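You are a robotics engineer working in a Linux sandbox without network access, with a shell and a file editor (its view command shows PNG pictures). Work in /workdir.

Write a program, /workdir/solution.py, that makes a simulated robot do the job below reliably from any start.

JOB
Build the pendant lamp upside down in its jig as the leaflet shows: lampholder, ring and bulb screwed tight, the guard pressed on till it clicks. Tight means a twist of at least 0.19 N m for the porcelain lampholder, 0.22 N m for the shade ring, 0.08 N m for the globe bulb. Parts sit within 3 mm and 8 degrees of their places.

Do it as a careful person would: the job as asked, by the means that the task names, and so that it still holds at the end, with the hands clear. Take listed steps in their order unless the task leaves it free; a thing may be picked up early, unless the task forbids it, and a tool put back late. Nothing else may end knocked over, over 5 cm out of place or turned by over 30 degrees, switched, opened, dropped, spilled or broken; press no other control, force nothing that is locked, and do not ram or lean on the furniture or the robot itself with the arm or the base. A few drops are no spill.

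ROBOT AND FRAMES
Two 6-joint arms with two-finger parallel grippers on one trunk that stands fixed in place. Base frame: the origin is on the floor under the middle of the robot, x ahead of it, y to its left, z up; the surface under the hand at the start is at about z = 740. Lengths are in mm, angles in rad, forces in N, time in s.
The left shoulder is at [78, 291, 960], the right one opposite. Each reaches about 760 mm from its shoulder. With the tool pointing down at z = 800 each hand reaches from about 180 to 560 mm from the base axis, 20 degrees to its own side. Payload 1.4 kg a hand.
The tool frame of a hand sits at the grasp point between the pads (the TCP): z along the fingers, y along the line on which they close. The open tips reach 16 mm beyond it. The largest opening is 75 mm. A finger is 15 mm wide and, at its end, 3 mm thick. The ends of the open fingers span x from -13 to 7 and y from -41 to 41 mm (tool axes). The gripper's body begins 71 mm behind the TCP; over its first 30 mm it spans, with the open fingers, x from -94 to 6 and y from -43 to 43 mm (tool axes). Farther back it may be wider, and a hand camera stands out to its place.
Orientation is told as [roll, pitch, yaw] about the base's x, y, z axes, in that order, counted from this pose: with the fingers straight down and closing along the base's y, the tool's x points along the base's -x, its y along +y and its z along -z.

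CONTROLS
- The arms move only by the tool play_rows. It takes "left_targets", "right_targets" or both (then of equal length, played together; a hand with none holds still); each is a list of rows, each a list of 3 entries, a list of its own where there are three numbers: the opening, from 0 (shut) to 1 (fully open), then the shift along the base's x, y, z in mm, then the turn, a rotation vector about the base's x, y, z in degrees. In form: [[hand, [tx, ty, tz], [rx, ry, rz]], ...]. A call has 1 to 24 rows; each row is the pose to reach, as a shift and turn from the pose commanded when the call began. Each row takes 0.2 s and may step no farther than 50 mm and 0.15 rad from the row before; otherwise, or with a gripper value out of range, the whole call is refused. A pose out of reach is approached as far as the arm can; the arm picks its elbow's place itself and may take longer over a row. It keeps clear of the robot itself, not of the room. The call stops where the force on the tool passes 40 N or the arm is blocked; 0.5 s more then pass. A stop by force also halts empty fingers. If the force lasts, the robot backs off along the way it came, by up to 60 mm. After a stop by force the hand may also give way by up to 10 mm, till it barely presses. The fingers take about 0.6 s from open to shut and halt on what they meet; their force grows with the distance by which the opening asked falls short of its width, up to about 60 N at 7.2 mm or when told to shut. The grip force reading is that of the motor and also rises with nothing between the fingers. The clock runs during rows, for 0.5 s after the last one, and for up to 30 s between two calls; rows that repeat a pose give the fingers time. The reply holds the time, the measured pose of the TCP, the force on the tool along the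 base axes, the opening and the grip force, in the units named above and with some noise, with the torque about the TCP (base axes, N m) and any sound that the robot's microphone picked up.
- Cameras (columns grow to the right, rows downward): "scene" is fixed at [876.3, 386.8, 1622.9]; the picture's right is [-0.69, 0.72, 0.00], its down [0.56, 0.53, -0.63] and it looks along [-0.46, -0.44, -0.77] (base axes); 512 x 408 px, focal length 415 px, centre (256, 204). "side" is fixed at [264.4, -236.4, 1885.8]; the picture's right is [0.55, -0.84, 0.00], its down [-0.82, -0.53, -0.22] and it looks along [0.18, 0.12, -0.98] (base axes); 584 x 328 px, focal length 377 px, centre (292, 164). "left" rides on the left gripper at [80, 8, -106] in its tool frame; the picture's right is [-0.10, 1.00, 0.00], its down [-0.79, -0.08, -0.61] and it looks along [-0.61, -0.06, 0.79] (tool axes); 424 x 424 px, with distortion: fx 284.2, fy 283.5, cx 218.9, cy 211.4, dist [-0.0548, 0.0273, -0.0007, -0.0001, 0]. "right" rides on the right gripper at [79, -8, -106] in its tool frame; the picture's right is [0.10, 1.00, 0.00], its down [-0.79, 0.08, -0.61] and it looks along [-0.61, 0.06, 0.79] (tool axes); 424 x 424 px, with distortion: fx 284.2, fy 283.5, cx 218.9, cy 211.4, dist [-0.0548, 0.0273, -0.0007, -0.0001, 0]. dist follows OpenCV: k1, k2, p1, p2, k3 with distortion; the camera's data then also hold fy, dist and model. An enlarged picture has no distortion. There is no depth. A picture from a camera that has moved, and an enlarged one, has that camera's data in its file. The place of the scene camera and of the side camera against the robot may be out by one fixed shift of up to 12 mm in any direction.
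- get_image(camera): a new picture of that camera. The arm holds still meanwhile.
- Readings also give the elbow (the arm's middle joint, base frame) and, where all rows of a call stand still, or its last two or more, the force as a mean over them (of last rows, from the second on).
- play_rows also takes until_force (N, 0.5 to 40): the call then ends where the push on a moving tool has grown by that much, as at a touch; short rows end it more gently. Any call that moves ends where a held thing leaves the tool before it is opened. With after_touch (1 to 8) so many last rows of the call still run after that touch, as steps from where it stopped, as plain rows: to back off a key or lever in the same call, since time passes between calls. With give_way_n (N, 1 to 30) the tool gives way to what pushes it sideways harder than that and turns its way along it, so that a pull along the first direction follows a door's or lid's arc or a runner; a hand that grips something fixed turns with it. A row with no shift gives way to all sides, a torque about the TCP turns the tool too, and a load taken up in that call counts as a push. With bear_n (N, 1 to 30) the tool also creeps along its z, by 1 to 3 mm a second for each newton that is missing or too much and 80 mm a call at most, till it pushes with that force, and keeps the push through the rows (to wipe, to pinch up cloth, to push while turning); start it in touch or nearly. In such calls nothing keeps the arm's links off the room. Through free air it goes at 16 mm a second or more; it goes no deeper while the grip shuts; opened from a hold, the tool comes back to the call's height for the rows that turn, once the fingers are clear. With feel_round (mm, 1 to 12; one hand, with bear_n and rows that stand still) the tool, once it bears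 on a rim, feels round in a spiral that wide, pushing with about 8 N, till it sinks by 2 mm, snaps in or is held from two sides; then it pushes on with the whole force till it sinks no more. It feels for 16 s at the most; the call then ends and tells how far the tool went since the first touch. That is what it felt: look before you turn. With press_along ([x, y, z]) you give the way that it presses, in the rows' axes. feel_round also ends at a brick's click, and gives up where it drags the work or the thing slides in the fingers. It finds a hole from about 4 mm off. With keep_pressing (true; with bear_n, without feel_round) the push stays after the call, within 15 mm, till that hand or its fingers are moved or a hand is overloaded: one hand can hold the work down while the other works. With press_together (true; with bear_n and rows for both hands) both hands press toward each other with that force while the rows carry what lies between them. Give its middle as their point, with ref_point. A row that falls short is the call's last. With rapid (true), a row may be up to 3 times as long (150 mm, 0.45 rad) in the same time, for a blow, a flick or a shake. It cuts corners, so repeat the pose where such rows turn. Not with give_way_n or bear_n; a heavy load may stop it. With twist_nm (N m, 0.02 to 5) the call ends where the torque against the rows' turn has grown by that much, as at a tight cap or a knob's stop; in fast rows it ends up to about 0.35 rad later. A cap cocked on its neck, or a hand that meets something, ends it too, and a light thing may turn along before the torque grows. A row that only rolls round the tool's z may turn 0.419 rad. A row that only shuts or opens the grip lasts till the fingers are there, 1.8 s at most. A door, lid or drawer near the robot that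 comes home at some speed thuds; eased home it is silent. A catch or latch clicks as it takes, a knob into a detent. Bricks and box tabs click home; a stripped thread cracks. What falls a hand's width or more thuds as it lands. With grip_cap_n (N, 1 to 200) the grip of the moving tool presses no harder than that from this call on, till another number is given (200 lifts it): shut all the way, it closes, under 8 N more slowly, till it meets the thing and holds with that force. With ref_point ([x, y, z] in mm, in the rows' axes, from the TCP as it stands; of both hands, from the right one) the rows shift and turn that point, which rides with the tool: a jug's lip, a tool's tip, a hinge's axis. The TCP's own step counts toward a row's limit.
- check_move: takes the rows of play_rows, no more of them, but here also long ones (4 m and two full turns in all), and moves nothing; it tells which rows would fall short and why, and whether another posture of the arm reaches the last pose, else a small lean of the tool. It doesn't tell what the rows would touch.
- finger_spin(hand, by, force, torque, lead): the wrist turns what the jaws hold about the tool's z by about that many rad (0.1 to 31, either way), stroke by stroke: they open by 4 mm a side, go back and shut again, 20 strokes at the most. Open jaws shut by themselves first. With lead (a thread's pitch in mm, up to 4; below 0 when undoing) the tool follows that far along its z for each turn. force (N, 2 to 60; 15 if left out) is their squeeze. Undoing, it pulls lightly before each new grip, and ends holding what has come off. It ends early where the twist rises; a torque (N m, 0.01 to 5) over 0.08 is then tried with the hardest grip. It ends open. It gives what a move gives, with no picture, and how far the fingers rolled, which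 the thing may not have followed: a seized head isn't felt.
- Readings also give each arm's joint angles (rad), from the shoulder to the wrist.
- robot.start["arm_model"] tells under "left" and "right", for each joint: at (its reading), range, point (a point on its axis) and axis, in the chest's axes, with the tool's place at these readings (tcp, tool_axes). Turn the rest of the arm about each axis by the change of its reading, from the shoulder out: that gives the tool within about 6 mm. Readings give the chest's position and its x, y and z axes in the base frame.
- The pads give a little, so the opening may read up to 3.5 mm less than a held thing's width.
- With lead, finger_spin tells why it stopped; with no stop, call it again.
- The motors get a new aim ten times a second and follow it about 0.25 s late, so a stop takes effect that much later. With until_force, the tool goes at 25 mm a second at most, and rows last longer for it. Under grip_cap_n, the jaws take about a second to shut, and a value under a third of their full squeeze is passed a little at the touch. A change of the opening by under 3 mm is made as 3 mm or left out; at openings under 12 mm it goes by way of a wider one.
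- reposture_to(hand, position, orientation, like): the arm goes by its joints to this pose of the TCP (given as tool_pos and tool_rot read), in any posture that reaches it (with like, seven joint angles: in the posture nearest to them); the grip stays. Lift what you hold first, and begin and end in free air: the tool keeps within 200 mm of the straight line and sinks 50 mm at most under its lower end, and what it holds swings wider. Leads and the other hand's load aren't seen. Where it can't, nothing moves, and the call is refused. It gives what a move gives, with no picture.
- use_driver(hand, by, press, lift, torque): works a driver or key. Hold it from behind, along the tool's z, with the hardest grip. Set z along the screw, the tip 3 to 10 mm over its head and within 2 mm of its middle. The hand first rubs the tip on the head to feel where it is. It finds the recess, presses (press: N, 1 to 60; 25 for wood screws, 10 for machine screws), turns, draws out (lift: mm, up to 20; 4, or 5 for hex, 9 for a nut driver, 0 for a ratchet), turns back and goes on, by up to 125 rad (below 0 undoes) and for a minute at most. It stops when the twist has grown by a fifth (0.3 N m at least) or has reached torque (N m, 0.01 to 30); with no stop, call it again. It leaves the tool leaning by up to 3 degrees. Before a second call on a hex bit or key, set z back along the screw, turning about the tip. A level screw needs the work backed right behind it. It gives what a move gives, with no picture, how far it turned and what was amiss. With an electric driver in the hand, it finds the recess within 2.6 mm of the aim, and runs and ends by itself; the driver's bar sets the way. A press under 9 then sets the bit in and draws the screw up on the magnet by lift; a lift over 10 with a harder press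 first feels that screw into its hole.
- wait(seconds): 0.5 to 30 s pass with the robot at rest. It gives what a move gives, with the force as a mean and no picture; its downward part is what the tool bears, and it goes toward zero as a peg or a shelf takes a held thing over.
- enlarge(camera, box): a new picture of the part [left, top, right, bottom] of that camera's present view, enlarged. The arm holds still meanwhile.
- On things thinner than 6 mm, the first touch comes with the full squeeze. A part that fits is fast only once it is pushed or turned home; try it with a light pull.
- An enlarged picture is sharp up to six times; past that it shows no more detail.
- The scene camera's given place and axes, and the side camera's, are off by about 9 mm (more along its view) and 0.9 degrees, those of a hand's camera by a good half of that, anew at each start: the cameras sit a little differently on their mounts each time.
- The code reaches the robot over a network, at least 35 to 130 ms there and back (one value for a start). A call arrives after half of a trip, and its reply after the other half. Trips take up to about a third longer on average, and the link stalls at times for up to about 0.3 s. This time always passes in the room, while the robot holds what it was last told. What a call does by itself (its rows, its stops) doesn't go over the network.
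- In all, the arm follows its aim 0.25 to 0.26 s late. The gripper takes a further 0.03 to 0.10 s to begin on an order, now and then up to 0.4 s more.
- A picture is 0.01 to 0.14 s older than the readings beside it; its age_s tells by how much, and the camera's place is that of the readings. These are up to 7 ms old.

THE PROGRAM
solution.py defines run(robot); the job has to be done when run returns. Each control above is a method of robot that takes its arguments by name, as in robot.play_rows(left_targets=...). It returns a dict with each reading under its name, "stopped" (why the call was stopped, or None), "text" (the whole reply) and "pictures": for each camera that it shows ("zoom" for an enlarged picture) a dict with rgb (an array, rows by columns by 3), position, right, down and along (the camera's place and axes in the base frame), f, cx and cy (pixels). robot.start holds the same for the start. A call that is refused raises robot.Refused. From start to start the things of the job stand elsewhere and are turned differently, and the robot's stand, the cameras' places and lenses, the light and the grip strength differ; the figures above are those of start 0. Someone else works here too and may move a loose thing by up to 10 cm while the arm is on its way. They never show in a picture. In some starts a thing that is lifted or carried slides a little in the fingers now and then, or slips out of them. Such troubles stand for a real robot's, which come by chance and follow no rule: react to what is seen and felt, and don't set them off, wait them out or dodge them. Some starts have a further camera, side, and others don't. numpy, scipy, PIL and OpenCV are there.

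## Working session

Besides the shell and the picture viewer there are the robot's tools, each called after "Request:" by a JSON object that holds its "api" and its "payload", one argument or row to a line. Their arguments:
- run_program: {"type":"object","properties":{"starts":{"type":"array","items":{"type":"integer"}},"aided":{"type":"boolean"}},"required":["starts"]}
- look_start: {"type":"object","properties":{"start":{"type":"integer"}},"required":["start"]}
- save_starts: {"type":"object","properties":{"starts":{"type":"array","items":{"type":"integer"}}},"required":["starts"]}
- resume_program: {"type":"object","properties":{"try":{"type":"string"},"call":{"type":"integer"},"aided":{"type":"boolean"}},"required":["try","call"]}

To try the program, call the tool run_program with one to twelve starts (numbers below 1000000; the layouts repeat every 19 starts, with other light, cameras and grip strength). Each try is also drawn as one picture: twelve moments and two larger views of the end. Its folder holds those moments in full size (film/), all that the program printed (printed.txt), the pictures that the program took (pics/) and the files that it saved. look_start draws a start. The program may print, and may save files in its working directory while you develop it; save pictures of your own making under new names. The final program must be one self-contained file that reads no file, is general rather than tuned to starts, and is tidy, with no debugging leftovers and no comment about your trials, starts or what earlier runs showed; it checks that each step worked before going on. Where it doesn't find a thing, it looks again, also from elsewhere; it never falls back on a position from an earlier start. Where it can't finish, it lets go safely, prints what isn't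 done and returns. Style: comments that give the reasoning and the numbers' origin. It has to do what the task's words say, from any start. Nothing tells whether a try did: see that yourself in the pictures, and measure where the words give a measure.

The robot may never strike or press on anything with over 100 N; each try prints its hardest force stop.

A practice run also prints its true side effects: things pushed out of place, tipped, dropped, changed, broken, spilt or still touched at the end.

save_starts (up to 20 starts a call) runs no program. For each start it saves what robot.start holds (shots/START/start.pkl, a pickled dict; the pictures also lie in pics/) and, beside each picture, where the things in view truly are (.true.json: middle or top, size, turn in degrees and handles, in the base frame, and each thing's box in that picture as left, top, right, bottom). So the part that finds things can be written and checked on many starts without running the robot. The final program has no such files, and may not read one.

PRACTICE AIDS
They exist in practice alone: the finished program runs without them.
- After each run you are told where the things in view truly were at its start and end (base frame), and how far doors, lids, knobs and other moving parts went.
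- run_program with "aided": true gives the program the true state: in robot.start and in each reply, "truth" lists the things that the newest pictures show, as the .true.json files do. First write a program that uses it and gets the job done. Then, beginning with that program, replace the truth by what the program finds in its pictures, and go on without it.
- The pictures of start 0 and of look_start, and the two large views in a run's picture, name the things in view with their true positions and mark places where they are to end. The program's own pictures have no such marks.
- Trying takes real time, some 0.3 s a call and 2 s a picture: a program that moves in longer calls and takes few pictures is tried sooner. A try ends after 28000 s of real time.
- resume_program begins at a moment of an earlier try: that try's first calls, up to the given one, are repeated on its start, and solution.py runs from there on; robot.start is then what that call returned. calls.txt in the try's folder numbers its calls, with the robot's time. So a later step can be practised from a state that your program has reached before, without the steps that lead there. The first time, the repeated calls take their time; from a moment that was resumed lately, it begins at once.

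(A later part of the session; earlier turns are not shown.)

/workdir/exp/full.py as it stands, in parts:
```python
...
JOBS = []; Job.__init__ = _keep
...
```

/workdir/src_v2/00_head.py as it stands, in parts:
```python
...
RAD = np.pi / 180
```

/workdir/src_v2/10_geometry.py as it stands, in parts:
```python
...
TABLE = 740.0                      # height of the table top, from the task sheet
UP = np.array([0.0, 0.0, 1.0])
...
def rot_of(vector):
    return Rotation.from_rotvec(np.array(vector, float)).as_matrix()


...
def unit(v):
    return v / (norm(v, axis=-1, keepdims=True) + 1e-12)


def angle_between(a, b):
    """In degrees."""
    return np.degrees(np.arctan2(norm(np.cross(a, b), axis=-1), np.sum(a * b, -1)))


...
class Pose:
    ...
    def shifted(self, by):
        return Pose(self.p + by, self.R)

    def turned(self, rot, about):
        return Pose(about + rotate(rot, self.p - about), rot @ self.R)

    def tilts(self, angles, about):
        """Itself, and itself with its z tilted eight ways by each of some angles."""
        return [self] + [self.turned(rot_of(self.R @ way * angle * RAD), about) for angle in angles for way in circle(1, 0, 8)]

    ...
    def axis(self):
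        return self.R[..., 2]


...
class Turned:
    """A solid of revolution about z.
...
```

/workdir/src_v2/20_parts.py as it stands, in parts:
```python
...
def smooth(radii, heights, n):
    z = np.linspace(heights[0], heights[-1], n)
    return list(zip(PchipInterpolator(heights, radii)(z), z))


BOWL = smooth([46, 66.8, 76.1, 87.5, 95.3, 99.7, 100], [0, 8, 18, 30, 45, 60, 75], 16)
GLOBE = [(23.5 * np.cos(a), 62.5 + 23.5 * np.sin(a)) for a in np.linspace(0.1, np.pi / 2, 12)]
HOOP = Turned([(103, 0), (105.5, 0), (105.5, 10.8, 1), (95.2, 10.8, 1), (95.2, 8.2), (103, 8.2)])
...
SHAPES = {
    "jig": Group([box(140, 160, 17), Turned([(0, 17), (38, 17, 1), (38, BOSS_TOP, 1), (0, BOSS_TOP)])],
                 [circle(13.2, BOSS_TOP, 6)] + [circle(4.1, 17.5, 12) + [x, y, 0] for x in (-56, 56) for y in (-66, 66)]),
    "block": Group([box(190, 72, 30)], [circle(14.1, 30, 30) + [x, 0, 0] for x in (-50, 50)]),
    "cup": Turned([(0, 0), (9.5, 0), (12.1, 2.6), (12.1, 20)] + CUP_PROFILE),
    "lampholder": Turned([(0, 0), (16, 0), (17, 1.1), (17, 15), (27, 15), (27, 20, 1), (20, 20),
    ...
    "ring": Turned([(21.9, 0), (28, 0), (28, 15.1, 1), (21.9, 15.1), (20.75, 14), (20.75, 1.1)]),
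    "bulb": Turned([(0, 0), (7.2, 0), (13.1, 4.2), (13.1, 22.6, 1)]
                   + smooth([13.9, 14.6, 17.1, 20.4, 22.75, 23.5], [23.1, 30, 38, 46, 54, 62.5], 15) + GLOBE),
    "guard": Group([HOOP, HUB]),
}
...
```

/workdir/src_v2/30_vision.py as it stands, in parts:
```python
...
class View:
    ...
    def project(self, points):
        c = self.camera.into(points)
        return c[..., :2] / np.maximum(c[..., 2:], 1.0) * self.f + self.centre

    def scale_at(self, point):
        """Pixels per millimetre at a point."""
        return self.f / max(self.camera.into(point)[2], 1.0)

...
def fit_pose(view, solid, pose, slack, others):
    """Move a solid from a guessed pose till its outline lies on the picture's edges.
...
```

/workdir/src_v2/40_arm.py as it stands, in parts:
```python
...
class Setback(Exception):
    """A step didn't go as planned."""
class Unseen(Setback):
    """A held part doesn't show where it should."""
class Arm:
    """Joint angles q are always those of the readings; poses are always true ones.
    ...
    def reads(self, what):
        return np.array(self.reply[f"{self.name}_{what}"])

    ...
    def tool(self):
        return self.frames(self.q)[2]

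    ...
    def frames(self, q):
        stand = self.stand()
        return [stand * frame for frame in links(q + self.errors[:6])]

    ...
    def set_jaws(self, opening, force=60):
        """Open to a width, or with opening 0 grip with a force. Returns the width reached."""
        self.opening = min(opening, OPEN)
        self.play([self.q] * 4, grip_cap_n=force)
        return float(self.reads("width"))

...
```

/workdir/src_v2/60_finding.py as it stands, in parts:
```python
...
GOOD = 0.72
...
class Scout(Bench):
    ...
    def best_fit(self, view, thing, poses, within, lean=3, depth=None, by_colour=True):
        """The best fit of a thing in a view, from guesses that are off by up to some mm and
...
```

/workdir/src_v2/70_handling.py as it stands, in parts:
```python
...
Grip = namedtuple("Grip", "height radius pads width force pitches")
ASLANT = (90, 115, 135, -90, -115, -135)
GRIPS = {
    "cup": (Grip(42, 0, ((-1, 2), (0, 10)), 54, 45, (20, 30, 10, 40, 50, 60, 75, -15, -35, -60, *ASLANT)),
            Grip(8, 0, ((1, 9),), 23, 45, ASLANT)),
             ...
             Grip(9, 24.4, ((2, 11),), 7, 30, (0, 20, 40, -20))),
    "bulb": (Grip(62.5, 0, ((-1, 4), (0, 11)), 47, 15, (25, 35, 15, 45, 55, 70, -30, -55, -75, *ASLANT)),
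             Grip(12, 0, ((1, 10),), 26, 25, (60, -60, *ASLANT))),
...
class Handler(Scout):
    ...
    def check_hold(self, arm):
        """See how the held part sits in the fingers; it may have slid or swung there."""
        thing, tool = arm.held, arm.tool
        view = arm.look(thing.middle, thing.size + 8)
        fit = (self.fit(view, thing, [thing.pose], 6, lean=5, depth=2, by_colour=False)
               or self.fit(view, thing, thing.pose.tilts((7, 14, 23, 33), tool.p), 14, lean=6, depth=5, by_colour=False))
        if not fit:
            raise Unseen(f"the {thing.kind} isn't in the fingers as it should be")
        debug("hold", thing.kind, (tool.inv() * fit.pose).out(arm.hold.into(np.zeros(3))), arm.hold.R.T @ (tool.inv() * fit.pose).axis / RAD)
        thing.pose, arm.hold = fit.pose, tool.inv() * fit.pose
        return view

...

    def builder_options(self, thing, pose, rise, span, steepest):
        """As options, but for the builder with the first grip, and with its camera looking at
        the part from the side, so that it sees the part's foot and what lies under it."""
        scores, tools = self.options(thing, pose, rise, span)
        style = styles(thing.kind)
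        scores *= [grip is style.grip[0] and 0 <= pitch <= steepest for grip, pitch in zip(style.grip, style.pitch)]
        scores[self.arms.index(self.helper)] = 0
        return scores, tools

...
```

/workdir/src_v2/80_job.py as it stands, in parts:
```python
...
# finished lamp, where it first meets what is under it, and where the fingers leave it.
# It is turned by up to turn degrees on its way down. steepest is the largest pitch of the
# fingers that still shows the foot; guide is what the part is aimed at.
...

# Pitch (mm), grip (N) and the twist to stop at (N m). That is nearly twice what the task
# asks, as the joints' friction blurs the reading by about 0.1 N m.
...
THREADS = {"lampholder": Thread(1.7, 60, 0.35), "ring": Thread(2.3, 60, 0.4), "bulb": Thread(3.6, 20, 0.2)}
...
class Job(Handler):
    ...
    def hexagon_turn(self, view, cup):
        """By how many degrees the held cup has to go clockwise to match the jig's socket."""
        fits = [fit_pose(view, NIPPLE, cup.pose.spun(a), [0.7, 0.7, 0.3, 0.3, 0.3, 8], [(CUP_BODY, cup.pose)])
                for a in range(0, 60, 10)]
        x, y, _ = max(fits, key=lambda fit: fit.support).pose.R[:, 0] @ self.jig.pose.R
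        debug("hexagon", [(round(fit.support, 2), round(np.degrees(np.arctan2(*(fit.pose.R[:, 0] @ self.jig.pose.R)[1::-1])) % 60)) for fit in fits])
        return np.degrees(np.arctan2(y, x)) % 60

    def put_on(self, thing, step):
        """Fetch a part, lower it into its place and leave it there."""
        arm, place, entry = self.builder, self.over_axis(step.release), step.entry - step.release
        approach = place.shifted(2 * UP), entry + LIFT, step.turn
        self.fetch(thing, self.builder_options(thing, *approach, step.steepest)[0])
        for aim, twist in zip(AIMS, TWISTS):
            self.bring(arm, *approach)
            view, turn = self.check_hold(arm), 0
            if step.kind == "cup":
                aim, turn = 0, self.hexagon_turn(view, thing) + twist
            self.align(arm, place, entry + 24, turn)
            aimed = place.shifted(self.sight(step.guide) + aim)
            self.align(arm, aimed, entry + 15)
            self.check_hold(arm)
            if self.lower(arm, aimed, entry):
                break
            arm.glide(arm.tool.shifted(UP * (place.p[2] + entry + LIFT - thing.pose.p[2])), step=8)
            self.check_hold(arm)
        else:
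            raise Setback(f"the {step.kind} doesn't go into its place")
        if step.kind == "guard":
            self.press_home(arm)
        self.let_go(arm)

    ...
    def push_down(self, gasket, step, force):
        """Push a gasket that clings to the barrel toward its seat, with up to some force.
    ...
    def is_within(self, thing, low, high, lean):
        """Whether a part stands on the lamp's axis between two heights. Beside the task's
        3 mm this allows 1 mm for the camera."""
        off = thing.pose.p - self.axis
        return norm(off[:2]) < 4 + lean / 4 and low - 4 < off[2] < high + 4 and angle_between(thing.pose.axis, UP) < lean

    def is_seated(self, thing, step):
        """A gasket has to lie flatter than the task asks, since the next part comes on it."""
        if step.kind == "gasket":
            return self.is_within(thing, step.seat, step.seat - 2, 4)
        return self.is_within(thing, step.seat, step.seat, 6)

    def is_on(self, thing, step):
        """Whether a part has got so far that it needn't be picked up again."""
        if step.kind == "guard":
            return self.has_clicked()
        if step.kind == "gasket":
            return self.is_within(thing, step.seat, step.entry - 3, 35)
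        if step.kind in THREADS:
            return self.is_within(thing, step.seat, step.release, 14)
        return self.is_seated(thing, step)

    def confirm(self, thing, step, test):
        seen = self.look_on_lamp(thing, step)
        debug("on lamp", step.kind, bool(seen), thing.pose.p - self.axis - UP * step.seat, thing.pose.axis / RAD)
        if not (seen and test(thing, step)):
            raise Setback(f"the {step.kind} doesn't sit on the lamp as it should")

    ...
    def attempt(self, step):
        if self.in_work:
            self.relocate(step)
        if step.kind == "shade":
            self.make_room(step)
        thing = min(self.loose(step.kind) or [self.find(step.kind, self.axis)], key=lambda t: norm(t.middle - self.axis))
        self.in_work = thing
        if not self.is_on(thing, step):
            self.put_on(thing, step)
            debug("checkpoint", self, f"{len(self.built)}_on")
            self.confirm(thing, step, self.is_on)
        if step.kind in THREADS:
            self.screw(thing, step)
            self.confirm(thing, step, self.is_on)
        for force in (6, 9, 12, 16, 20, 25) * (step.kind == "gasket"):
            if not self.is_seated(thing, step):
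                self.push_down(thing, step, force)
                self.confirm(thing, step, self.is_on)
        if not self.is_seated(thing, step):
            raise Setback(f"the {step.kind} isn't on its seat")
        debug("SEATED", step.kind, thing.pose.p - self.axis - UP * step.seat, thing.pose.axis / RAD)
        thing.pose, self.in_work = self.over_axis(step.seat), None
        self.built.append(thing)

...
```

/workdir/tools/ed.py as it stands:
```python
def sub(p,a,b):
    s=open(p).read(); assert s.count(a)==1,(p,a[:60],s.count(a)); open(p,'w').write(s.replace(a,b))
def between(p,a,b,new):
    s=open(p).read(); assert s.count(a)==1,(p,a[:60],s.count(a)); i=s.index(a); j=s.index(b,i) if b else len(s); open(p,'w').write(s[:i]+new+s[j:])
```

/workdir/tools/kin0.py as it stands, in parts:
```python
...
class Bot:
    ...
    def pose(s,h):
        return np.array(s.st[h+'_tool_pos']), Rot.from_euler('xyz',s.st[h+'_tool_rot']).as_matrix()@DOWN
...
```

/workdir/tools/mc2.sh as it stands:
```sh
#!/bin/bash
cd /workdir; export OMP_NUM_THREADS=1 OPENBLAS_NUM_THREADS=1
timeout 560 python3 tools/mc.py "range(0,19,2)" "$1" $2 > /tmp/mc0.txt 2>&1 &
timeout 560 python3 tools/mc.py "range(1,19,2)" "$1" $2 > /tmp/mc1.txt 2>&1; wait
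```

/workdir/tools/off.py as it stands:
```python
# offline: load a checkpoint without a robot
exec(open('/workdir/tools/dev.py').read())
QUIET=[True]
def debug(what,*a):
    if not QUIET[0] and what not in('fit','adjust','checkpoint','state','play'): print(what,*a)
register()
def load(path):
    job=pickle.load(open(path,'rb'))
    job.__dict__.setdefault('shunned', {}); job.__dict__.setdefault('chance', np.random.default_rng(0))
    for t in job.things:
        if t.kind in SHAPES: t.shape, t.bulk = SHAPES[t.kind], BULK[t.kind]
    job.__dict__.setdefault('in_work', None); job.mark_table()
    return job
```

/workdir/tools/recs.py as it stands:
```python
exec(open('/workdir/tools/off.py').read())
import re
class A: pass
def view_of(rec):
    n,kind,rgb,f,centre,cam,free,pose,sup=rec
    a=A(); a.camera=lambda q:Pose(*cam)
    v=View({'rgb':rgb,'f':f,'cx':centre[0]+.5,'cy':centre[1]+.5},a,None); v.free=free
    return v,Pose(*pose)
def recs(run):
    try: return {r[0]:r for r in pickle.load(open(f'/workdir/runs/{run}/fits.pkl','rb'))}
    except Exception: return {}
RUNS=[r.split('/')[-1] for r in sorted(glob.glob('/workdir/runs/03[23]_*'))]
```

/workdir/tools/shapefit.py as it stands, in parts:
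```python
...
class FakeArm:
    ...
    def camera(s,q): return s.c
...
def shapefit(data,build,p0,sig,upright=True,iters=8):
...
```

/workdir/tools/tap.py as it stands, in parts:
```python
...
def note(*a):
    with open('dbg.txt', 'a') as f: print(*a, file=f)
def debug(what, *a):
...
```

View /tmp/a.png

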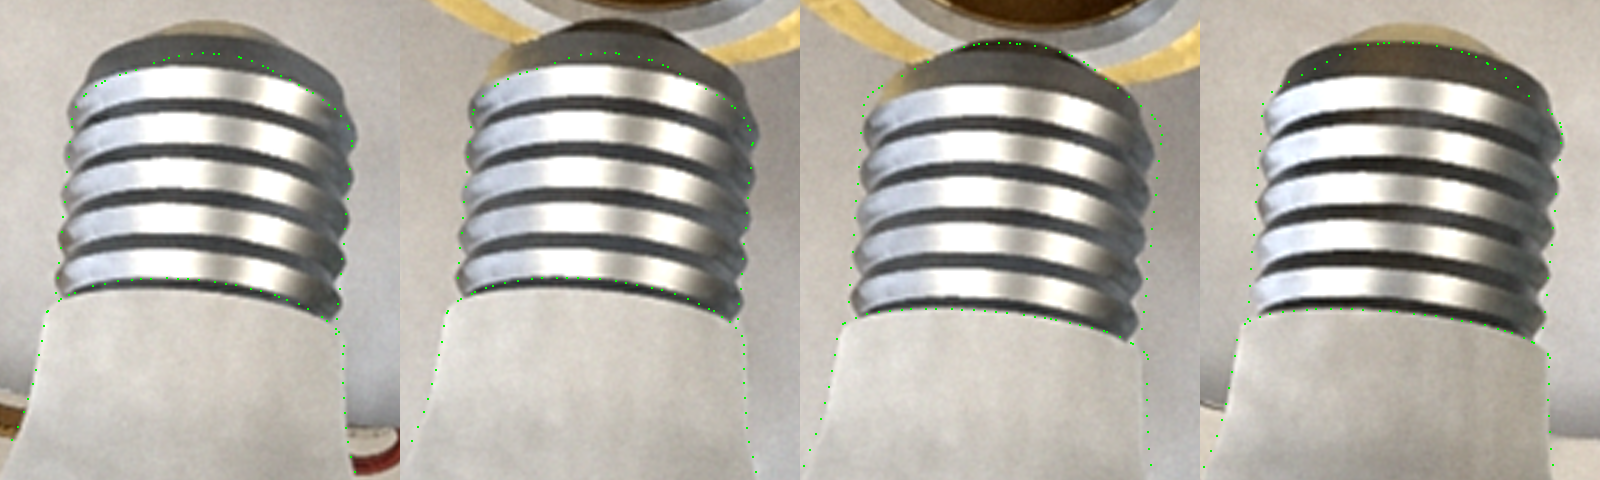

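```bash
cd /workdir && cat tools/shapefit.py | cut -c1-220; cat > /tmp/b2.py <<'EOF'
exec(open('/workdir/tools/recs.py').read())
out=[]
for run in RUNS+[r.split('/')[-1] for r in sorted(glob.glob('/workdir/runs/034_*'))]:
    for n,r in recs(run).items():
        if r[1]=='bulb' and r[8]>0.6:
            v,p=view_of(r); out.append((run,r)); 
pickle.dump(out,open('/tmp/bulbs.pkl','wb')); print(len(out))
A_=[(angle_between(view_of(r)[1].axis,view_of(r)[0].camera.p-view_of(r)[1].p),view_of(r)[0].scale_at(view_of(r)[1].p),i) for i,(run,r) in enumerate(out)]
print([(int(a),round(s,1),i) for a,s,i in sorted(A_) if 72<a<112 and s>3])
EOF
python3 /tmp/b2.py | sed 's/np.float64//g'
```

```text
exec(open('/workdir/tools/dev.py').read())
class FakeArm:
    def __init__(s,c): s.c=c
    def camera(s,q): return s.c
def load(run,kind,ids=None):
    out=[]
    for n,k,rgb,f,c,cam,free,pose,sup in pickle.load(open(f'/workdir/runs/{run}/fits.pkl','rb')):
        if k==kind and (ids is None or n in ids):
            v=View(dict(rgb=rgb,f=f,cx=c[0]+.5,cy=c[1]+.5),FakeArm(Pose(*cam)),None); v.free=free; out.append([v,Pose(*pose)])
    return out
def shapefit(data,build,p0,sig,upright=True,iters=8):
    names=list(p0); p=np.array([p0[k] for k in names],float); s=np.array([sig.get(k,1.5) for k in names]); P0=p.copy(); n=len(p)
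    def profs(p): return build(**dict(zip(names,p)))
    def segs(p):
        C=[np.array([c[:2] for c in pr],float) for pr in profs(p)]
        return np.vstack(C),np.vstack([np.roll(c,-1,0) for c in C])
    for it in range(iters):
        solid=Group([Turned(pr) for pr in profs(p)]); A,B=segs(p)
        dA,dB=zip(*[[(x-y)/.01 for x,y in zip(segs(p+np.eye(n)[k]*.01),(A,B))] for k in range(n)]); dA,dB=np.array(dA),np.array(dB)
        N=n+6*len(data); H=np.zeros((N,N)); g=np.zeros(N); H[:n,:n]=np.diag(1/s**2); g[:n]=(P0-p)/s**2; sup=[]
        mean=np.mean([d[1].p for d in data],0)
        if upright: mean[2]=TABLE
        for i,(v,pose) in enumerate(data):
            pts,nor,inner=outline(v,solid,pose); ok=v.is_free(v.project(pts)); pts,nor=pts[ok],nor[ok]
            spread=max(1.5,(1.5 if it<3 else .5)*v.scale_at(pose.p)); off,st=match_edges(v,pts,nor,spread)
            c=v.camera.into(pts); push=v.f/c[:,2:]*np.c_[nor,-(nor*c[:,:2]).sum(1)/c[:,2]]@v.camera.R.T
            L=pose.into(pts); rz=np.c_[np.hypot(L[:,0],L[:,1]),L[:,2]]; D=B-A
            t=np.clip(((rz[:,None]-A)*D).sum(-1)/(D*D).sum(-1),0,1); j=norm(rz[:,None]-A-t[...,None]*D,axis=-1).argmin(1); t=t[np.arange(len(j)),j][:,None]
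            drz=dA[:,j]*(1-t)+dB[:,j]*t; pl=push@pose.R
            Js=(drz[...,0]*(pl*unit(L*[1,1,0])).sum(1)+drz[...,1]*pl[:,2]).T
            J=np.zeros((len(pts),N)); J[:,:n]=Js; k=n+6*i; J[:,k:k+6]=np.c_[push,np.cross(pts-pose.p,push)]
            w=st**2/(st**2+EDGE**2)/(1+(2*off/spread)**2)/6; H+=J.T@(J*w[:,None]); g+=J.T@(w*off)
            sg=np.array([1.5,1.5,1.5,.5*RAD,.5*RAD,.5*RAD])*(1 if upright else 3); H[k:k+6,k:k+6]+=np.diag(1/sg**2)
            g[k:k+6]+=np.r_[mean-pose.p,np.cross(pose.axis,UP)*upright]/sg**2
            sup.append(np.mean((st>EDGE)&(np.abs(off)<1.5)))
        d=np.linalg.solve(H,g); p=p+d[:n]
        for i,x in enumerate(data): e=d[n+6*i:n+6*i+6]; x[1]=x[1].turned(rot_of(e[3:]),x[1].p).shifted(e[:3])
    sd=np.sqrt(np.diag(np.linalg.inv(H))[:n])
    print(' '.join(f'{k}={x:.2f}({e:.2f})' for k,x,e in zip(names,p,sd))); print('  sup',np.array(sup),'z',np.array([d[1].p[2] for d in data])-740)
    return solid
if __name__=='__main__':
    R='021_start19'
    shapefit(load(R,'cup'),lambda R,H,rn,zn,r0,z1,ri,rb,zb,c:[[(0,0),(rn-c,0),(rn,c),(rn,zn),(r0,zn),(R,z1,1),(R,H,1),(ri,H,1),(rb,zb),(rb,38),(0,38)]],dict(R=27,H=60,rn=11.4,zn=20,r0=23,z1=24,ri=20,rb=17.5,zb=57.5,c=1),
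    shapefit(load(R,'lampholder'),lambda R,H,rs,c,z0,z1,rb,zc,rt,ri:[[(0,0),(rs-c,0),(rs,c),(rs,z0),(R,z0),(R,z1,1),(rb,z1),(rb,zc),(rt,H),(ri,H-2),(ri,36),(0,36)]],dict(R=27,H=58,rs=16.7,c=1,z0=16,z1=21,rb=19.9,zc=55.3,
    for ids in (range(57,65),range(65,73)):
        shapefit(load(R,'gasket',ids),lambda R,H,ri,c,co:[[(ri+c,0),(R,0),(R,H,1),(ri+c,H),(ri,H-c,1),(ri,c)]],dict(R=28,H=7.5,ri=20.8,c=.7,co=0),dict(R=.3))
    shapefit(load(R,'ring'),lambda R,H,ri,c,d:[[(ri+d,0),(R,0),(R,H,1),(ri+c,H),(ri,H-c),(ri,d)]],dict(R=28,H=14.6,ri=20.8,c=1.5,d=1),dict(R=.5))
    shapefit(load(R,'guard'),lambda R,H,ri,zl,ro,rh,z0,z1:[[(ro,0),(R,0),(R,H,1),(ri,H,1),(ri,zl),(ro,zl)],[(0,z0),(rh,z0),(rh,z1-1.5),(rh-1.5,z1,1),(0,z1)]],dict(R=105.5,H=10.6,ri=95,zl=7.5,ro=101,rh=12.6,z0=41,z1=63),d
    shapefit(load(R,'shade'),lambda a,b,c,d,e,f,R,H,rh,rf:[[(rh,0)]+smooth([a,b,c,d,e,f,R],[0,8,18,30,45,60,H],16)[:-1]+[(R,H,1)]+[(r-1.5,z) for r,z in smooth([a,b,c,d,e,f,R],[0,8,18,30,45,60,H],16)[:0:-1]]+[(rf,2,1),(rh
    shapefit(load(R,'bulb'),lambda rc,zc,r0,z0,a,b,c,d,e,R,zg:[[(0,0),(r0,0),(rc,z0),(rc,zc,1)]+smooth([a,b,c,d,e,R],[zc+.5,30,38,46,54,zg],15)+[(R*np.cos(t),zg+R*np.sin(t)) for t in np.linspace(.1,np.pi/2,12)]],dict(rc=
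193
[(72, (3.8), 164), (72, (3.8), 64), (72, (3.9), 173), (73, (3.8), 146), (74, (3.8), 19), (75, (3.5), 68), (75, (3.5), 102), (75, (3.4), 101), (76, (3.9), 103), (76, (3.6), 69), (77, (3.9), 104), (77, (4.0), 70), (77, (4.0), 71), (78, (3.4), 96), (78, (3.5), 97), (79, (3.9), 98), (79, (3.9), 99), (83, (3.6), 30), (86, (3.8), 31), (88, (4.2), 32), (92, (3.7), 179), (93, (3.7), 185), (94, (3.9), 180), (95, (4.0), 186), (96, (3.7), 2), (98, (4.6), 188), (98, (4.5), 182), (98, (4.5), 181), (99, (4.6), 187), (99, (3.8), 136), (99, (4.0), 3), (101, (4.0), 137), (101, (4.6), 5), (102, (4.6), 4), (104, (4.6), 139), (105, (4.7), 138), (111, (3.9), 81)]
```

```bash
cd /workdir && cat > /tmp/b3.py <<'EOF'
exec(open('/workdir/tools/recs.py').read())
out=pickle.load(open('/tmp/bulbs.pkl','rb')); ims=[]
# unwrap each picture on to the plane through the bulb's axis that faces the camera, 16 px/mm
for i in (99,31,32,180,186):
    v,p=view_of(out[i][1]); side=unit(np.cross(p.axis,v.camera.p-p.p))
    r,z=np.meshgrid(np.arange(-17,3,1/16),np.arange(-6,30,1/16))
    im=cv2.remap(v.rgb.astype(np.uint8),*np.float32(v.project(p.p+r[...,None]*side+z[...,None]*p.axis)).transpose(2,0,1),cv2.INTER_CUBIC)[...,::-1].copy()
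    for k in range(-5,30,5): cv2.line(im,(0,(k+6)*16),(30,(k+6)*16),(0,0,255)); cv2.putText(im,str(k),(0,(k+6)*16-2),0,.4,(0,0,255))
    for k in (-15,-10,-5,0): cv2.line(im,((k+17)*16,0),((k+17)*16,30),(0,0,255))
    for a,b in zip(SHAPES['bulb'].corners[:8],SHAPES['bulb'].corners[1:9]): cv2.line(im,(int((17-a[0])*16),int((a[1]+6)*16)),(int((17-b[0])*16),int((b[1]+6)*16)),(0,255,0))
    ims.append(im)
cv2.imwrite('/tmp/a.png',np.hstack(ims))
EOF
python3 /tmp/b3.py
```

```text
(no output)
```

View /tmp/a.png

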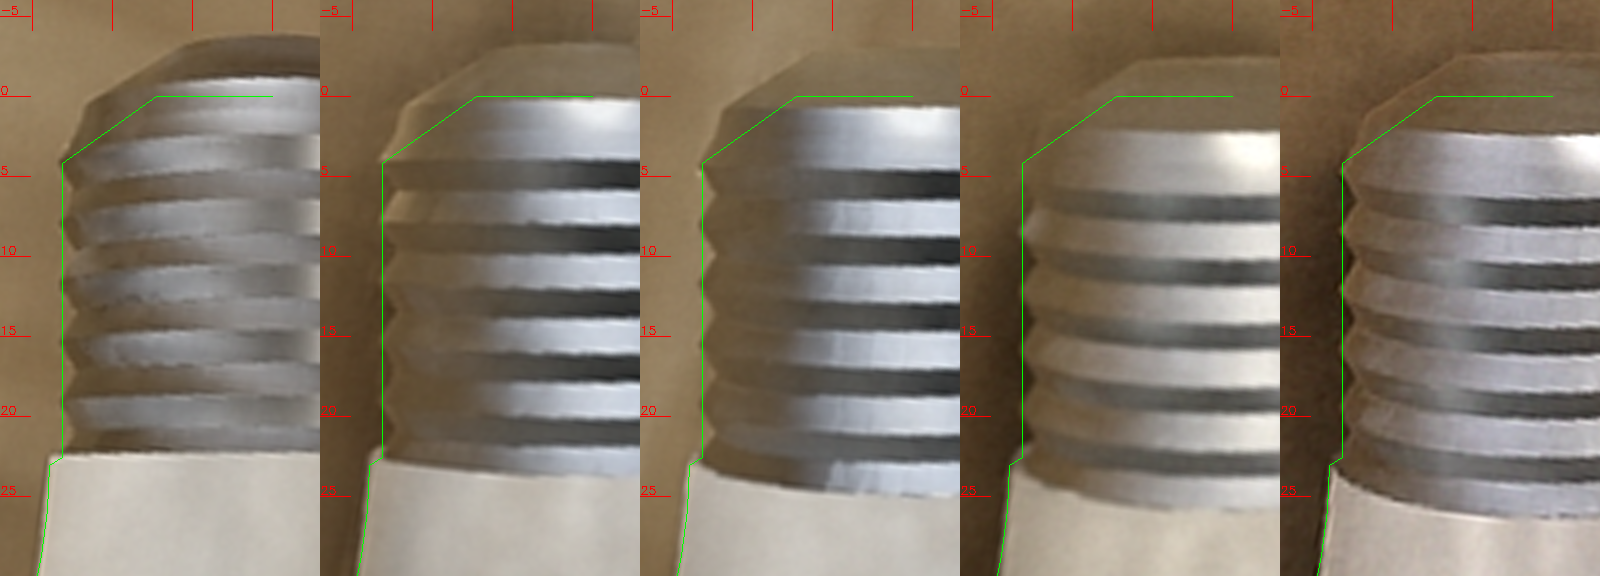

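```bash
cd /workdir && cat > /tmp/b4.py <<'EOF'
exec(open('/workdir/tools/recs.py').read())
out=pickle.load(open('/tmp/bulbs.pkl','rb'))
glass=smooth([13.9, 14.6, 17.1, 20.4, 22.75, 23.5], [23.1, 30, 38, 46, 54, 62.5], 15) + GLOBE
tip=[(0,-2.5),(6.5,-2.5),(11.7,0.8)]
zig=[(13.2-k%2,4.5+1.8*k) for k in range(10)]
V={'old':SHAPES['bulb'],
 'tip':Turned(tip+[(13,4.5),(13,22.6,1)]+glass),
 'tip2':Turned(tip+[(12.8,4.5),(12.8,22.7),(14,22.7,1)]+glass[1:]),
 'zig':Turned(tip+zig+[(13.2,22.7),(14,22.7,1)]+glass[1:]),
}
rng=np.random.default_rng(0); res={k:[] for k in V}
for run,r in out[::2]:
    v,p=view_of(r)
    if p.p[2]>835 and p.p[2]<865: continue
    starts=[p.turned(rot_of(rng.normal(0,2,3)*RAD),p.out(UP*62)).shifted(rng.normal(0,.7,3)) for _ in range(2)]
    for k,s in V.items():
        f=[fit_pose(v,s,q,[6,6,2,5,5,10],[]) for q in starts]
        lying=p.p[2]<760 and abs(p.axis[2])<.3
        res[k].append((f[0].support,angle_between(f[0].pose.axis,f[1].pose.axis),norm(f[0].pose.p-f[1].pose.p),angle_between(f[0].pose.axis,UP) if lying else np.nan,f[0].pose.out(UP*62.5)[2]-TABLE if lying else np.nan))
for k in V:
    a=np.array(res[k]); print(k,len(a),'sup',np.percentile(a[:,0],[0,10,50,90]),'spread deg',np.percentile(a[:,1],[50,90,100]),'mm',np.percentile(a[:,2],[50,90,100]),'lean',np.nanpercentile(a[:,3],[10,50,90]),'globe z',np.nanpercentile(a[:,4],[10,50,90]))
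EOF
timeout 550 python3 /tmp/b4.py
```

```text
old 78 sup [0.67 0.72 0.83 0.95] spread deg [0.93 4.94 8.9 ] mm [ 0.72  4.87 13.72] lean [77.36 79.62 80.86] globe z [20.13 21.44 22.98]
tip 78 sup [0.43 0.81 0.91 0.97] spread deg [0.12 4.87 9.45] mm [ 0.15  4.9  12.45] lean [75.43 78.37 80.25] globe z [20.59 21.53 23.33]
tip2 78 sup [0.49 0.75 0.89 0.95] spread deg [0.11 4.43 7.64] mm [0.13 4.18 7.63] lean [74.61 78.46 79.33] globe z [20.45 21.5  23.05]
zig 78 sup [0.37 0.69 0.89 0.96] spread deg [0.16 5.   6.47] mm [0.21 4.79 8.34] lean [75.54 78.34 79.39] globe z [20.45 21.43 23.05]
```

```bash
cd /workdir && cat > /tmp/b5.py <<'EOF'
src=open('/workdir/tools/shapefit.py').read().split("if __name__")[0].replace("np.r_[mean-pose.p,np.cross(pose.axis,UP)*upright]/sg**2","0").replace("def load(","def load_(")
exec(src); exec(open('/workdir/tools/recs.py').read())
out=pickle.load(open('/tmp/bulbs.pkl','rb'))
def build(rt,zt,r0,z0,rc,z1,zc,a,b,c,d,e,R,zg,top):
    return [[(0,zt),(rt,zt),(r0,z0),(rc,z1),(rc,zc,1)]+smooth([a,b,c,d,e,R],[zc+.4,30,38,46,54,zg],15)+[(R*np.cos(t),zg+(top-zg)*np.sin(t)) for t in np.linspace(.1,np.pi/2,12)]]
p0=dict(rt=6.4,zt=-1.4,r0=11.6,z0=1.8,rc=12.85,z1=5.5,zc=23.4,a=13.7,b=14.4,c=16.9,d=20.15,e=22.5,R=23.2,zg=62.8,top=86)
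S=Turned(build(**p0)[0]); data=[]
for run,r in out:
    v,p=view_of(r)
    if p.p[2]>800: continue
    f=fit_pose(v,S,p,[6,6,4,5,5,10],[])
    if f.support>.88: data.append([v,f.pose])
data=data[::2]; print(len(data))
S=shapefit(data,build,p0,dict(R=.01,top=.01),upright=False,iters=6)
ly=[p for v,p in data if p.p[2]<760 and abs(p.axis[2])<.3]
print(np.percentile([angle_between(p.axis,UP) for p in ly],[10,50,90]),np.percentile([p.out(UP*62.8)[2]-TABLE for p in ly],[10,50,90]),np.percentile([p.out(UP*43)[2]-TABLE for p in ly],[10,50,90]))
EOF
timeout 550 python3 /tmp/b5.py | cut -c1-400 | grep -v '^  sup\|^ [0-9 .-]*$'
```

```text
43
rt=5.90(0.23) zt=-1.50(0.19) r0=11.53(0.09) z0=1.91(0.19) rc=12.91(0.04) z1=5.16(0.24) zc=23.33(0.14) a=13.86(0.05) b=14.32(0.07) c=16.73(0.08) d=20.05(0.08) e=22.50(0.07) R=23.20(0.01) zg=63.35(0.23) top=86.00(0.01)
 0.89 0.92 0.94 0.84] z [10.87 11.97 45.27 11.73 44.64 11.74  9.32 10.53 12.95 12.75 12.67  9.8  40.86 11.23  9.43  9.77  9.41 44.63 12.45 46.05 45.35 11.98 50.21 45.33 11.67 44.61 10.88 11.58 12.64 49.02 11.05 11.45 46.56
 45.02 11.93 45.54 10.76 45.33 11.97 11.66 49.31 45.5  45.05]
[77.03 79.35 80.68] [22.2  22.92 24.65] [18.76 19.35 20.32]
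```

```bash
cd /workdir && python3 - <<'EOF'
exec(open('/workdir/tools/ed.py').read())
p='src/20_parts.py'
sub(p,"GLOBE = [(23.5 * np.cos(a), 62.5 + 23.5 * np.sin(a))","GLOBE = [(23.2 * np.cos(a), 63.3 + 22.7 * np.sin(a))")
sub(p,'''    "bulb": Turned([(0, 0), (7.2, 0), (13.1, 4.2), (13.1, 22.6, 1)]
                   + smooth([13.9, 14.6, 17.1, 20.4, 22.75, 23.5], [23.1, 30, 38, 46, 54, 62.5], 15) + GLOBE),
''','''    "bulb": Turned([(0, -1.5), (6, -1.5), (11.5, 1.9), (12.9, 5.2), (12.9, 23.3, 1)]
                   + smooth([13.9, 14.3, 16.7, 20.05, 22.5, 23.2], [23.7, 30, 38, 46, 54, 63.3], 15) + GLOBE),
''')
p='src/70_handling.py'
sub(p,"Grip(62.5, 0,","Grip(63, 0,")
sub(p,'''(20, 30, 10, 40, 50, 60, 75, -15, -35, -60, *ASLANT)''','''(30, 40, 20, 50, 10, 60, 75, -15, -35, -60, *ASLANT)''')
between(p,"        fit = (self.fit(view, thing, [thing.pose], 6, lean=5",'''        debug("hold"''','''        # The bulb's outline tells little of its tilt, so there the last one known counts more.
        fit = self.best_fit(view, thing, [thing.pose], 6, 1.5 if thing.kind == "bulb" else 5, depth=2, by_colour=False)
        if fit.support < GOOD + 0.05:
            swung = self.best_fit(view, thing, thing.pose.tilts((7, 14, 23, 33), tool.p), 14, 6, depth=5, by_colour=False)
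            fit = swung if swung.support > fit.support + 0.05 else fit
        if fit.support < GOOD - 0.07:
            raise Unseen(f"the {thing.kind} isn't in the fingers as it should be")
''')
sub(p,"def builder_options(self, thing, pose, rise, span, steepest):","def builder_options(self, thing, pose, rise, span, pitches):")
sub(p,'''"""As options, but for the builder with the first grip, and with its camera looking at
        the part from the side, so that it sees the part's foot and what lies under it."""''','''"""As options, but for the builder with the first grip and a range of pitches."""''')
sub(p,"0 <= pitch <= steepest for","pitches[0] <= pitch <= pitches[1] for")
p='src/80_job.py'
between(p,"# It is turned by up to turn degrees","# Pitch (mm), grip","""# It is turned by up to turn degrees on its way down. With the fingers' pitch in the given
# range, the camera sees the foot and the guide, which is what the part is aimed at.
Step = namedtuple("Step", "kind seat entry release turn pitches guide")
STEPS = (
    Step("cup", 22, 42, 22, 70, (30, 60), "jig"),
    Step("lampholder", 66, 82, 73, 20, (0, 60), "cup"),
    Step("gasket", 87, 124, 124, 0, (0, 30), "lampholder"),
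    Step("shade", 95.5, 124, 95.5, 0, (0, 30), "lampholder"),
    Step("gasket", 98, 124, 124, 0, (0, 30), "lampholder"),
    Step("ring", 105.5, 124, 114, 0, (0, 30), "lampholder"),
    Step("bulb", 100, 124, 108, 30, (0, 55), "lampholder"),
    Step("guard", 162.5, 170.5, 166, 0, (0, 50), "shade"),
)

""")
s=open(p).read().replace("step.steepest","step.pitches"); open(p,'w').write(s)
between(p,"        x, y, _ = max(fits,","    def put_on","""        best = max(fits, key=lambda fit: fit.support)
        debug("hexagon", np.array([(fit.support, np.degrees(np.arctan2(*(fit.pose.R[:, 0] @ self.jig.pose.R)[1::-1])) % 60) for fit in fits]).ravel())
        if best.support < 0.5:
            raise Setback("the cup's hexagon doesn't show")
        x, y, _ = best.pose.R[:, 0] @ self.jig.pose.R
        return np.degrees(np.arctan2(y, x)) % 60

""")
between(p,"    def is_seated(","    def is_on(",'''    def is_seated(self, thing, step):
        """A part that is screwed in can't lean, so there the height tells."""
        return self.is_within(thing, step.seat, step.seat, 12 if step.kind in THREADS else 6)

''')
sub(p,"step.release, 14)","step.release, 25)")
sub(p,'''        for force in (6, 9, 12, 16, 20, 25) * (step.kind == "gasket"):
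            if not self.is_seated(thing, step):
                self.push_down(thing, step, force)
                self.confirm(thing, step, self.is_on)
''','''        if step.kind == "gasket":  # it should lie flatter than the task asks, as the next part comes on it
            for force in (6, 9, 12, 16, 20, 25):
                if self.is_within(thing, step.seat, step.seat - 2, 4):
                    break
                self.push_down(thing, step, force)
                self.confirm(thing, step, self.is_on)
''')
EOF
cat > exp/drop.py <<'EOF'
# opens the jaws once per step while the part is within REACH of the lamp's axis
_play = Arm.play; DONE = set(); RNG = []
def play(self, path, **how):
    job = JOBS[0]
    if self.held and job.axis is not None and len(job.built) not in DONE and self.held.kind == STEPS[len(job.built)].kind and not how:
        if not RNG: RNG.append(np.random.default_rng(int(abs(job.axis[0] * 1000))))
        key = len(job.built)
        if key not in REACH: REACH[key] = RNG[0].choice([8, 25, 45, 70, 100, 130])
        path = np.array(path); d = norm(((self.frames(path)[2] * self.hold).out(UP * self.held.shape.height / 2) - job.axis)[:, :2], axis=1)
        if d.min() < REACH[key]:
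            DONE.add(key); k = np.argmax(d < REACH[key]); _play(self, path[:k + 1])
            note('INJECT', self.held.kind, self.held.middle - job.axis)
            kind, self.held = self.held.kind, None
            self.set_jaws(self.reads('width') + 12); self.set_jaws(0)
            raise Setback(f'the {kind} was let fall')
    return _play(self, path, **how)
REACH = {}; Arm.play = play
EOF
tools/mc2.sh "[2]" 2; cat /tmp/mc0.txt /tmp/mc1.txt | cut -c1-300 | sed "s/{'rows.*tw': 0}//"; tools/build.sh exp/full.py exp/drop.py
```

```text
032_start0 | 2 | ok | 29s | cuR laR gaR gaR shL shR gaR riR riR buL buR guR | 
032_start2 | 2 | ok | 40s | cuR cuR laR gaR gaR buR shR gaR riR riR buR guR | 
032_start4 | 2 | ok | 30s | cuR laR gaR buR gaR gaR shR gaR riR riR buR guR | 
032_start6 | 2 | ok | 36s | cuR laR gaR buR shL shR gaR gaR riR riR buR buR guR | 
033_start8 | 2 | ok | 26s | cuR laR gaR shR gaR gaR riR riR buR buR guR | 
033_start10 | 2 | ok | 27s | cuR laR gaR gaR buR shR gaR riR riR buR buR guR | 
033_start12 | 2 | ok | 30s | cuR laR gaR gaR buR shL shR gaR riR riR buR guR | 
033_start14 | 2 | ok | 35s | cuR laR gaR buR shR gaR gaR riR riR buR guR | 
033_start16 | 2 | ok | 29s | cuR laL laR gaR shR shR gaR gaR riR riR buR guR | 
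033_start18 | 2 | ok | 22s | cuR laR gaR shR gaR gaR riR riR buL buR guR | 
032_start1 | 2 | ok | 29s | cuR laR gaR gaR buR shR gaR riR riR buR guR | 
032_start3 | 2 | ok | 34s | cuR laR gaR shL shR gaR gaR riR riR buR buR guR | 
032_start5 | 2 | ok | 37s | cuR laR gaR gaR shR gaR riR riR buR buR guR | 
032_start7 | 2 | ok | 38s | cuR laR gaR gaR buR shR gaR riR riR riR buR buR guR | 
033_start9 | 2 | ok | 30s | cuR laR gaR gaR shR gaR gaR riR riR buR buR guR | 
033_start11 | 2 | ok | 22s | cuR laR gaR buR shR gaR gaR riR riR buR guR | 
033_start13 | 2 | ok | 29s | cuR laR gaR buR shR gaR gaR riR riR riR buR guR | 
033_start15 | 2 | ok | 28s | cuR laR gaR gaR gaR shR gaR riR riR buR buR guR | 
033_start17 | 2 | ok | 26s | cuL laL gaL gaL shL gaL riR riL buL buL guL | 
```

Request:
{"api": "run_program", "payload": {
  "starts": [8,9,10,11]
}}

```text
start 8: the program ran to its end; ended at 1285 s after 534 calls; force stops 0; side effects: lamp cup on the floor; picture: runs/035_start8/film.png
truly, at the start (base frame, mm): socket cup middle [378.0, 128.0, 770.0], turned -60.0 degrees; shade gasket middle [389.0, -434.0, 744.0], turned -63.0 degrees; dome shade middle [624.0, -96.0, 777.0], turned -106.0 degrees; shade gasket middle [391.0, -341.0, 744.0], turned -140.0 degrees; porcelain lampholder middle [432.0, 228.0, 769.0], turned -165.0 degrees; shade ring middle [399.0, -579.0, 747.0], turned -92.0 degrees; globe bulb middle [367.0, -184.0, 759.0], turned 98.0 degrees; wire guard middle [592.0, -605.0, 771.0], turned -23.0 degrees; parts block middle [405.0, -20.0, 755.0], turned -90.0 degrees
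truly, at the end (base frame, mm): socket cup middle [1080.0, -448.0, 27.0], turned -66.0 degrees; shade gasket middle [389.0, -434.0, 744.0], turned -63.0 degrees; dome shade middle [624.0, -96.0, 777.0], turned -106.0 degrees; shade gasket middle [391.0, -341.0, 744.0], turned -140.0 degrees; porcelain lampholder middle [432.0, 228.0, 769.0], turned -165.0 degrees; shade ring middle [399.0, -579.0, 747.0], turned -92.0 degrees; globe bulb middle [367.0, -184.0, 759.0], turned 98.0 degrees; wire guard middle [592.0, -605.0, 771.0], turned -23.0 degrees; oak floor sample middle [400.0, 770.0, 748.0], turned -98.0 degrees
truly, parts that move: brown mailer right inner wall turns from 90 (shut) to 0 (open) degrees: 0 at the start, 0 to 0 on the way, 0 at the end; brown mailer right wall top turns from 90 (shut) to 0 (open) degrees: 0 at the start, 0 to 0 on the way, 0 at the end
Setback: the cup was let fall.
Setback: the cup isn't to be seen.
Setback: the cup isn't where it was.
Setback: the cup isn't to be seen.
Setback: the cup isn't to be seen.
Setback: the cup isn't to be seen.
Setback: the cup isn't to be seen.
Giving up: the cup couldn't be fitted. Not done: cup, lampholder, gasket, shade, gasket, ring, bulb, guard

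start 9: the program ran to its end; ended at 675 s after 230 calls; force stops 0; side effects: none; picture: runs/035_start9/film.png
truly, at the start (base frame, mm): socket cup middle [412.0, 139.0, 770.0], turned -174.0 degrees; shade gasket middle [686.0, -288.0, 744.0], turned -94.0 degrees; dome shade middle [564.0, -16.0, 777.0], turned -4.0 degrees; shade gasket middle [404.0, -478.0, 744.0], turned -120.0 degrees; porcelain lampholder middle [501.0, 237.0, 769.0], turned -49.0 degrees; shade ring middle [417.0, -637.0, 747.0], turned -109.0 degrees; globe bulb middle [409.0, -265.0, 759.0], turned 104.0 degrees; wire guard middle [633.0, -531.0, 771.0], turned 88.0 degrees; parts block middle [405.0, -20.0, 755.0], turned -90.0 degrees
truly, at the end (base frame, mm): socket cup middle [560.0, -270.0, 792.0], turned 150.0 degrees; shade gasket middle [710.0, -278.0, 744.0], turned -106.0 degrees; dome shade middle [564.0, -16.0, 777.0], turned -4.0 degrees; shade gasket middle [404.0, -478.0, 744.0], turned -120.0 degrees; porcelain lampholder middle [485.0, -107.0, 765.0], turned -135.0 degrees; shade ring middle [417.0, -637.0, 747.0], turned -109.0 degrees; globe bulb middle [409.0, -265.0, 759.0], turned 104.0 degrees; wire guard middle [633.0, -531.0, 771.0], turned 88.0 degrees
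Setback: the cup was let fall.
Setback: the lampholder was let fall.
Setback: no hand can take the lampholder where it has to go.
Setback: no hand can take the lampholder where it has to go.
Setback: no hand can take the lampholder where it has to go.
Setback: no hand can take the lampholder where it has to go.
Setback: no hand can take the lampholder where it has to go.
Giving up: the lampholder couldn't be fitted. Not done: lampholder, gasket, shade, gasket, ring, bulb, guard

start 10: the program ran to its end; ended at 1256 s after 615 calls; force stops 0; side effects: lamp gasket on the floor; picture: runs/035_start10/film.png
truly, at the start (base frame, mm): socket cup middle [402.0, -207.0, 770.0], turned 44.0 degrees; shade gasket middle [335.0, -264.0, 744.0], turned -72.0 degrees; dome shade middle [594.0, 83.0, 777.0], turned -19.0 degrees; shade gasket middle [347.0, -403.0, 744.0], turned -127.0 degrees; porcelain lampholder middle [329.0, 190.0, 769.0], turned 6.0 degrees; shade ring middle [359.0, -625.0, 747.0], turned -92.0 degrees; globe bulb middle [624.0, -147.0, 759.0], turned 136.0 degrees; wire guard middle [552.0, -409.0, 771.0], turned -122.0 degrees; parts block middle [355.0, 30.0, 755.0], turned -90.0 degrees
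truly, at the end (base frame, mm): socket cup middle [510.0, -220.0, 792.0], turned 27.0 degrees; shade gasket middle [-1121.0, -632.0, 28.0], turned 9.0 degrees; dome shade middle [509.0, -221.0, 873.0], turned 43.0 degrees; shade gasket middle [509.0, -221.0, 831.0], turned -127.0 degrees; porcelain lampholder middle [510.0, -220.0, 835.0], turned -126.0 degrees; shade ring middle [359.0, -625.0, 747.0], turned -92.0 degrees; globe bulb middle [464.0, -30.0, 759.0], turned -134.0 degrees; wire guard middle [552.0, -409.0, 771.0], turned -122.0 degrees; oak floor sample middle [350.0, 820.0, 748.0], turned -98.0 degrees
truly, parts that move: brown mailer right inner wall turns from 90 (shut) to 0 (open) degrees: 0 at the start, 0 to 0 on the way, 0 at the end
Setback: the cup was let fall.
Setback: the lampholder was let fall.
Setback: the gasket was let fall.
Setback: the gasket isn't to be seen.
Setback: the shade was let fall.
Setback: the gasket isn't to be seen.
Setback: the gasket isn't to be seen.
Setback: the gasket isn't to be seen.
Setback: the gasket isn't to be seen.
Setback: the gasket isn't to be seen.
Giving up: the gasket couldn't be fitted. Not done: gasket, ring, bulb, guard

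start 11: the program ran to its end; ended at 1375 s after 546 calls; force stops 0; side effects: lamp cup on the floor; picture: runs/035_start11/film.png
truly, at the start (base frame, mm): socket cup middle [360.0, -223.0, 770.0], turned -165.0 degrees; shade gasket middle [430.0, -334.0, 744.0], turned -151.0 degrees; dome shade middle [612.0, -83.0, 777.0], turned -91.0 degrees; shade gasket middle [403.0, -487.0, 744.0], turned -76.0 degrees; porcelain lampholder middle [439.0, 158.0, 769.0], turned -115.0 degrees; shade ring middle [382.0, -659.0, 747.0], turned -67.0 degrees; globe bulb middle [438.0, -259.0, 759.0], turned 165.0 degrees; wire guard middle [592.0, -525.0, 771.0], turned -75.0 degrees; parts block middle [405.0, -20.0, 755.0], turned -90.0 degrees
truly, at the end (base frame, mm): socket cup middle [-168.0, -211.0, 26.0], turned -132.0 degrees; shade gasket middle [430.0, -341.0, 744.0], turned -145.0 degrees; dome shade middle [612.0, -83.0, 777.0], turned -91.0 degrees; shade gasket middle [403.0, -487.0, 744.0], turned -76.0 degrees; porcelain lampholder middle [439.0, 158.0, 769.0], turned -115.0 degrees; shade ring middle [382.0, -659.0, 747.0], turned -67.0 degrees; globe bulb middle [332.0, -341.0, 758.0], turned 74.0 degrees; wire guard middle [592.0, -525.0, 771.0], turned -75.0 degrees; oak floor sample middle [400.0, 770.0, 748.0], turned -98.0 degrees
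truly, parts that move: brown mailer right inner wall turns from 90 (shut) to 0 (open) degrees: 0 at the start, 0 to 0 on the way, 0 at the end
Setback: the cup was let fall.
Setback: the cup isn't where it was.
Setback: the cup isn't to be seen.
Setback: the cup isn't to be seen.
Setback: the cup isn't to be seen.
Setback: the cup isn't to be seen.
Setback: the cup isn't to be seen.
Giving up: the cup couldn't be fitted. Not done: cup, lampholder, gasket, shade, gasket, ring, bulb, guard
```

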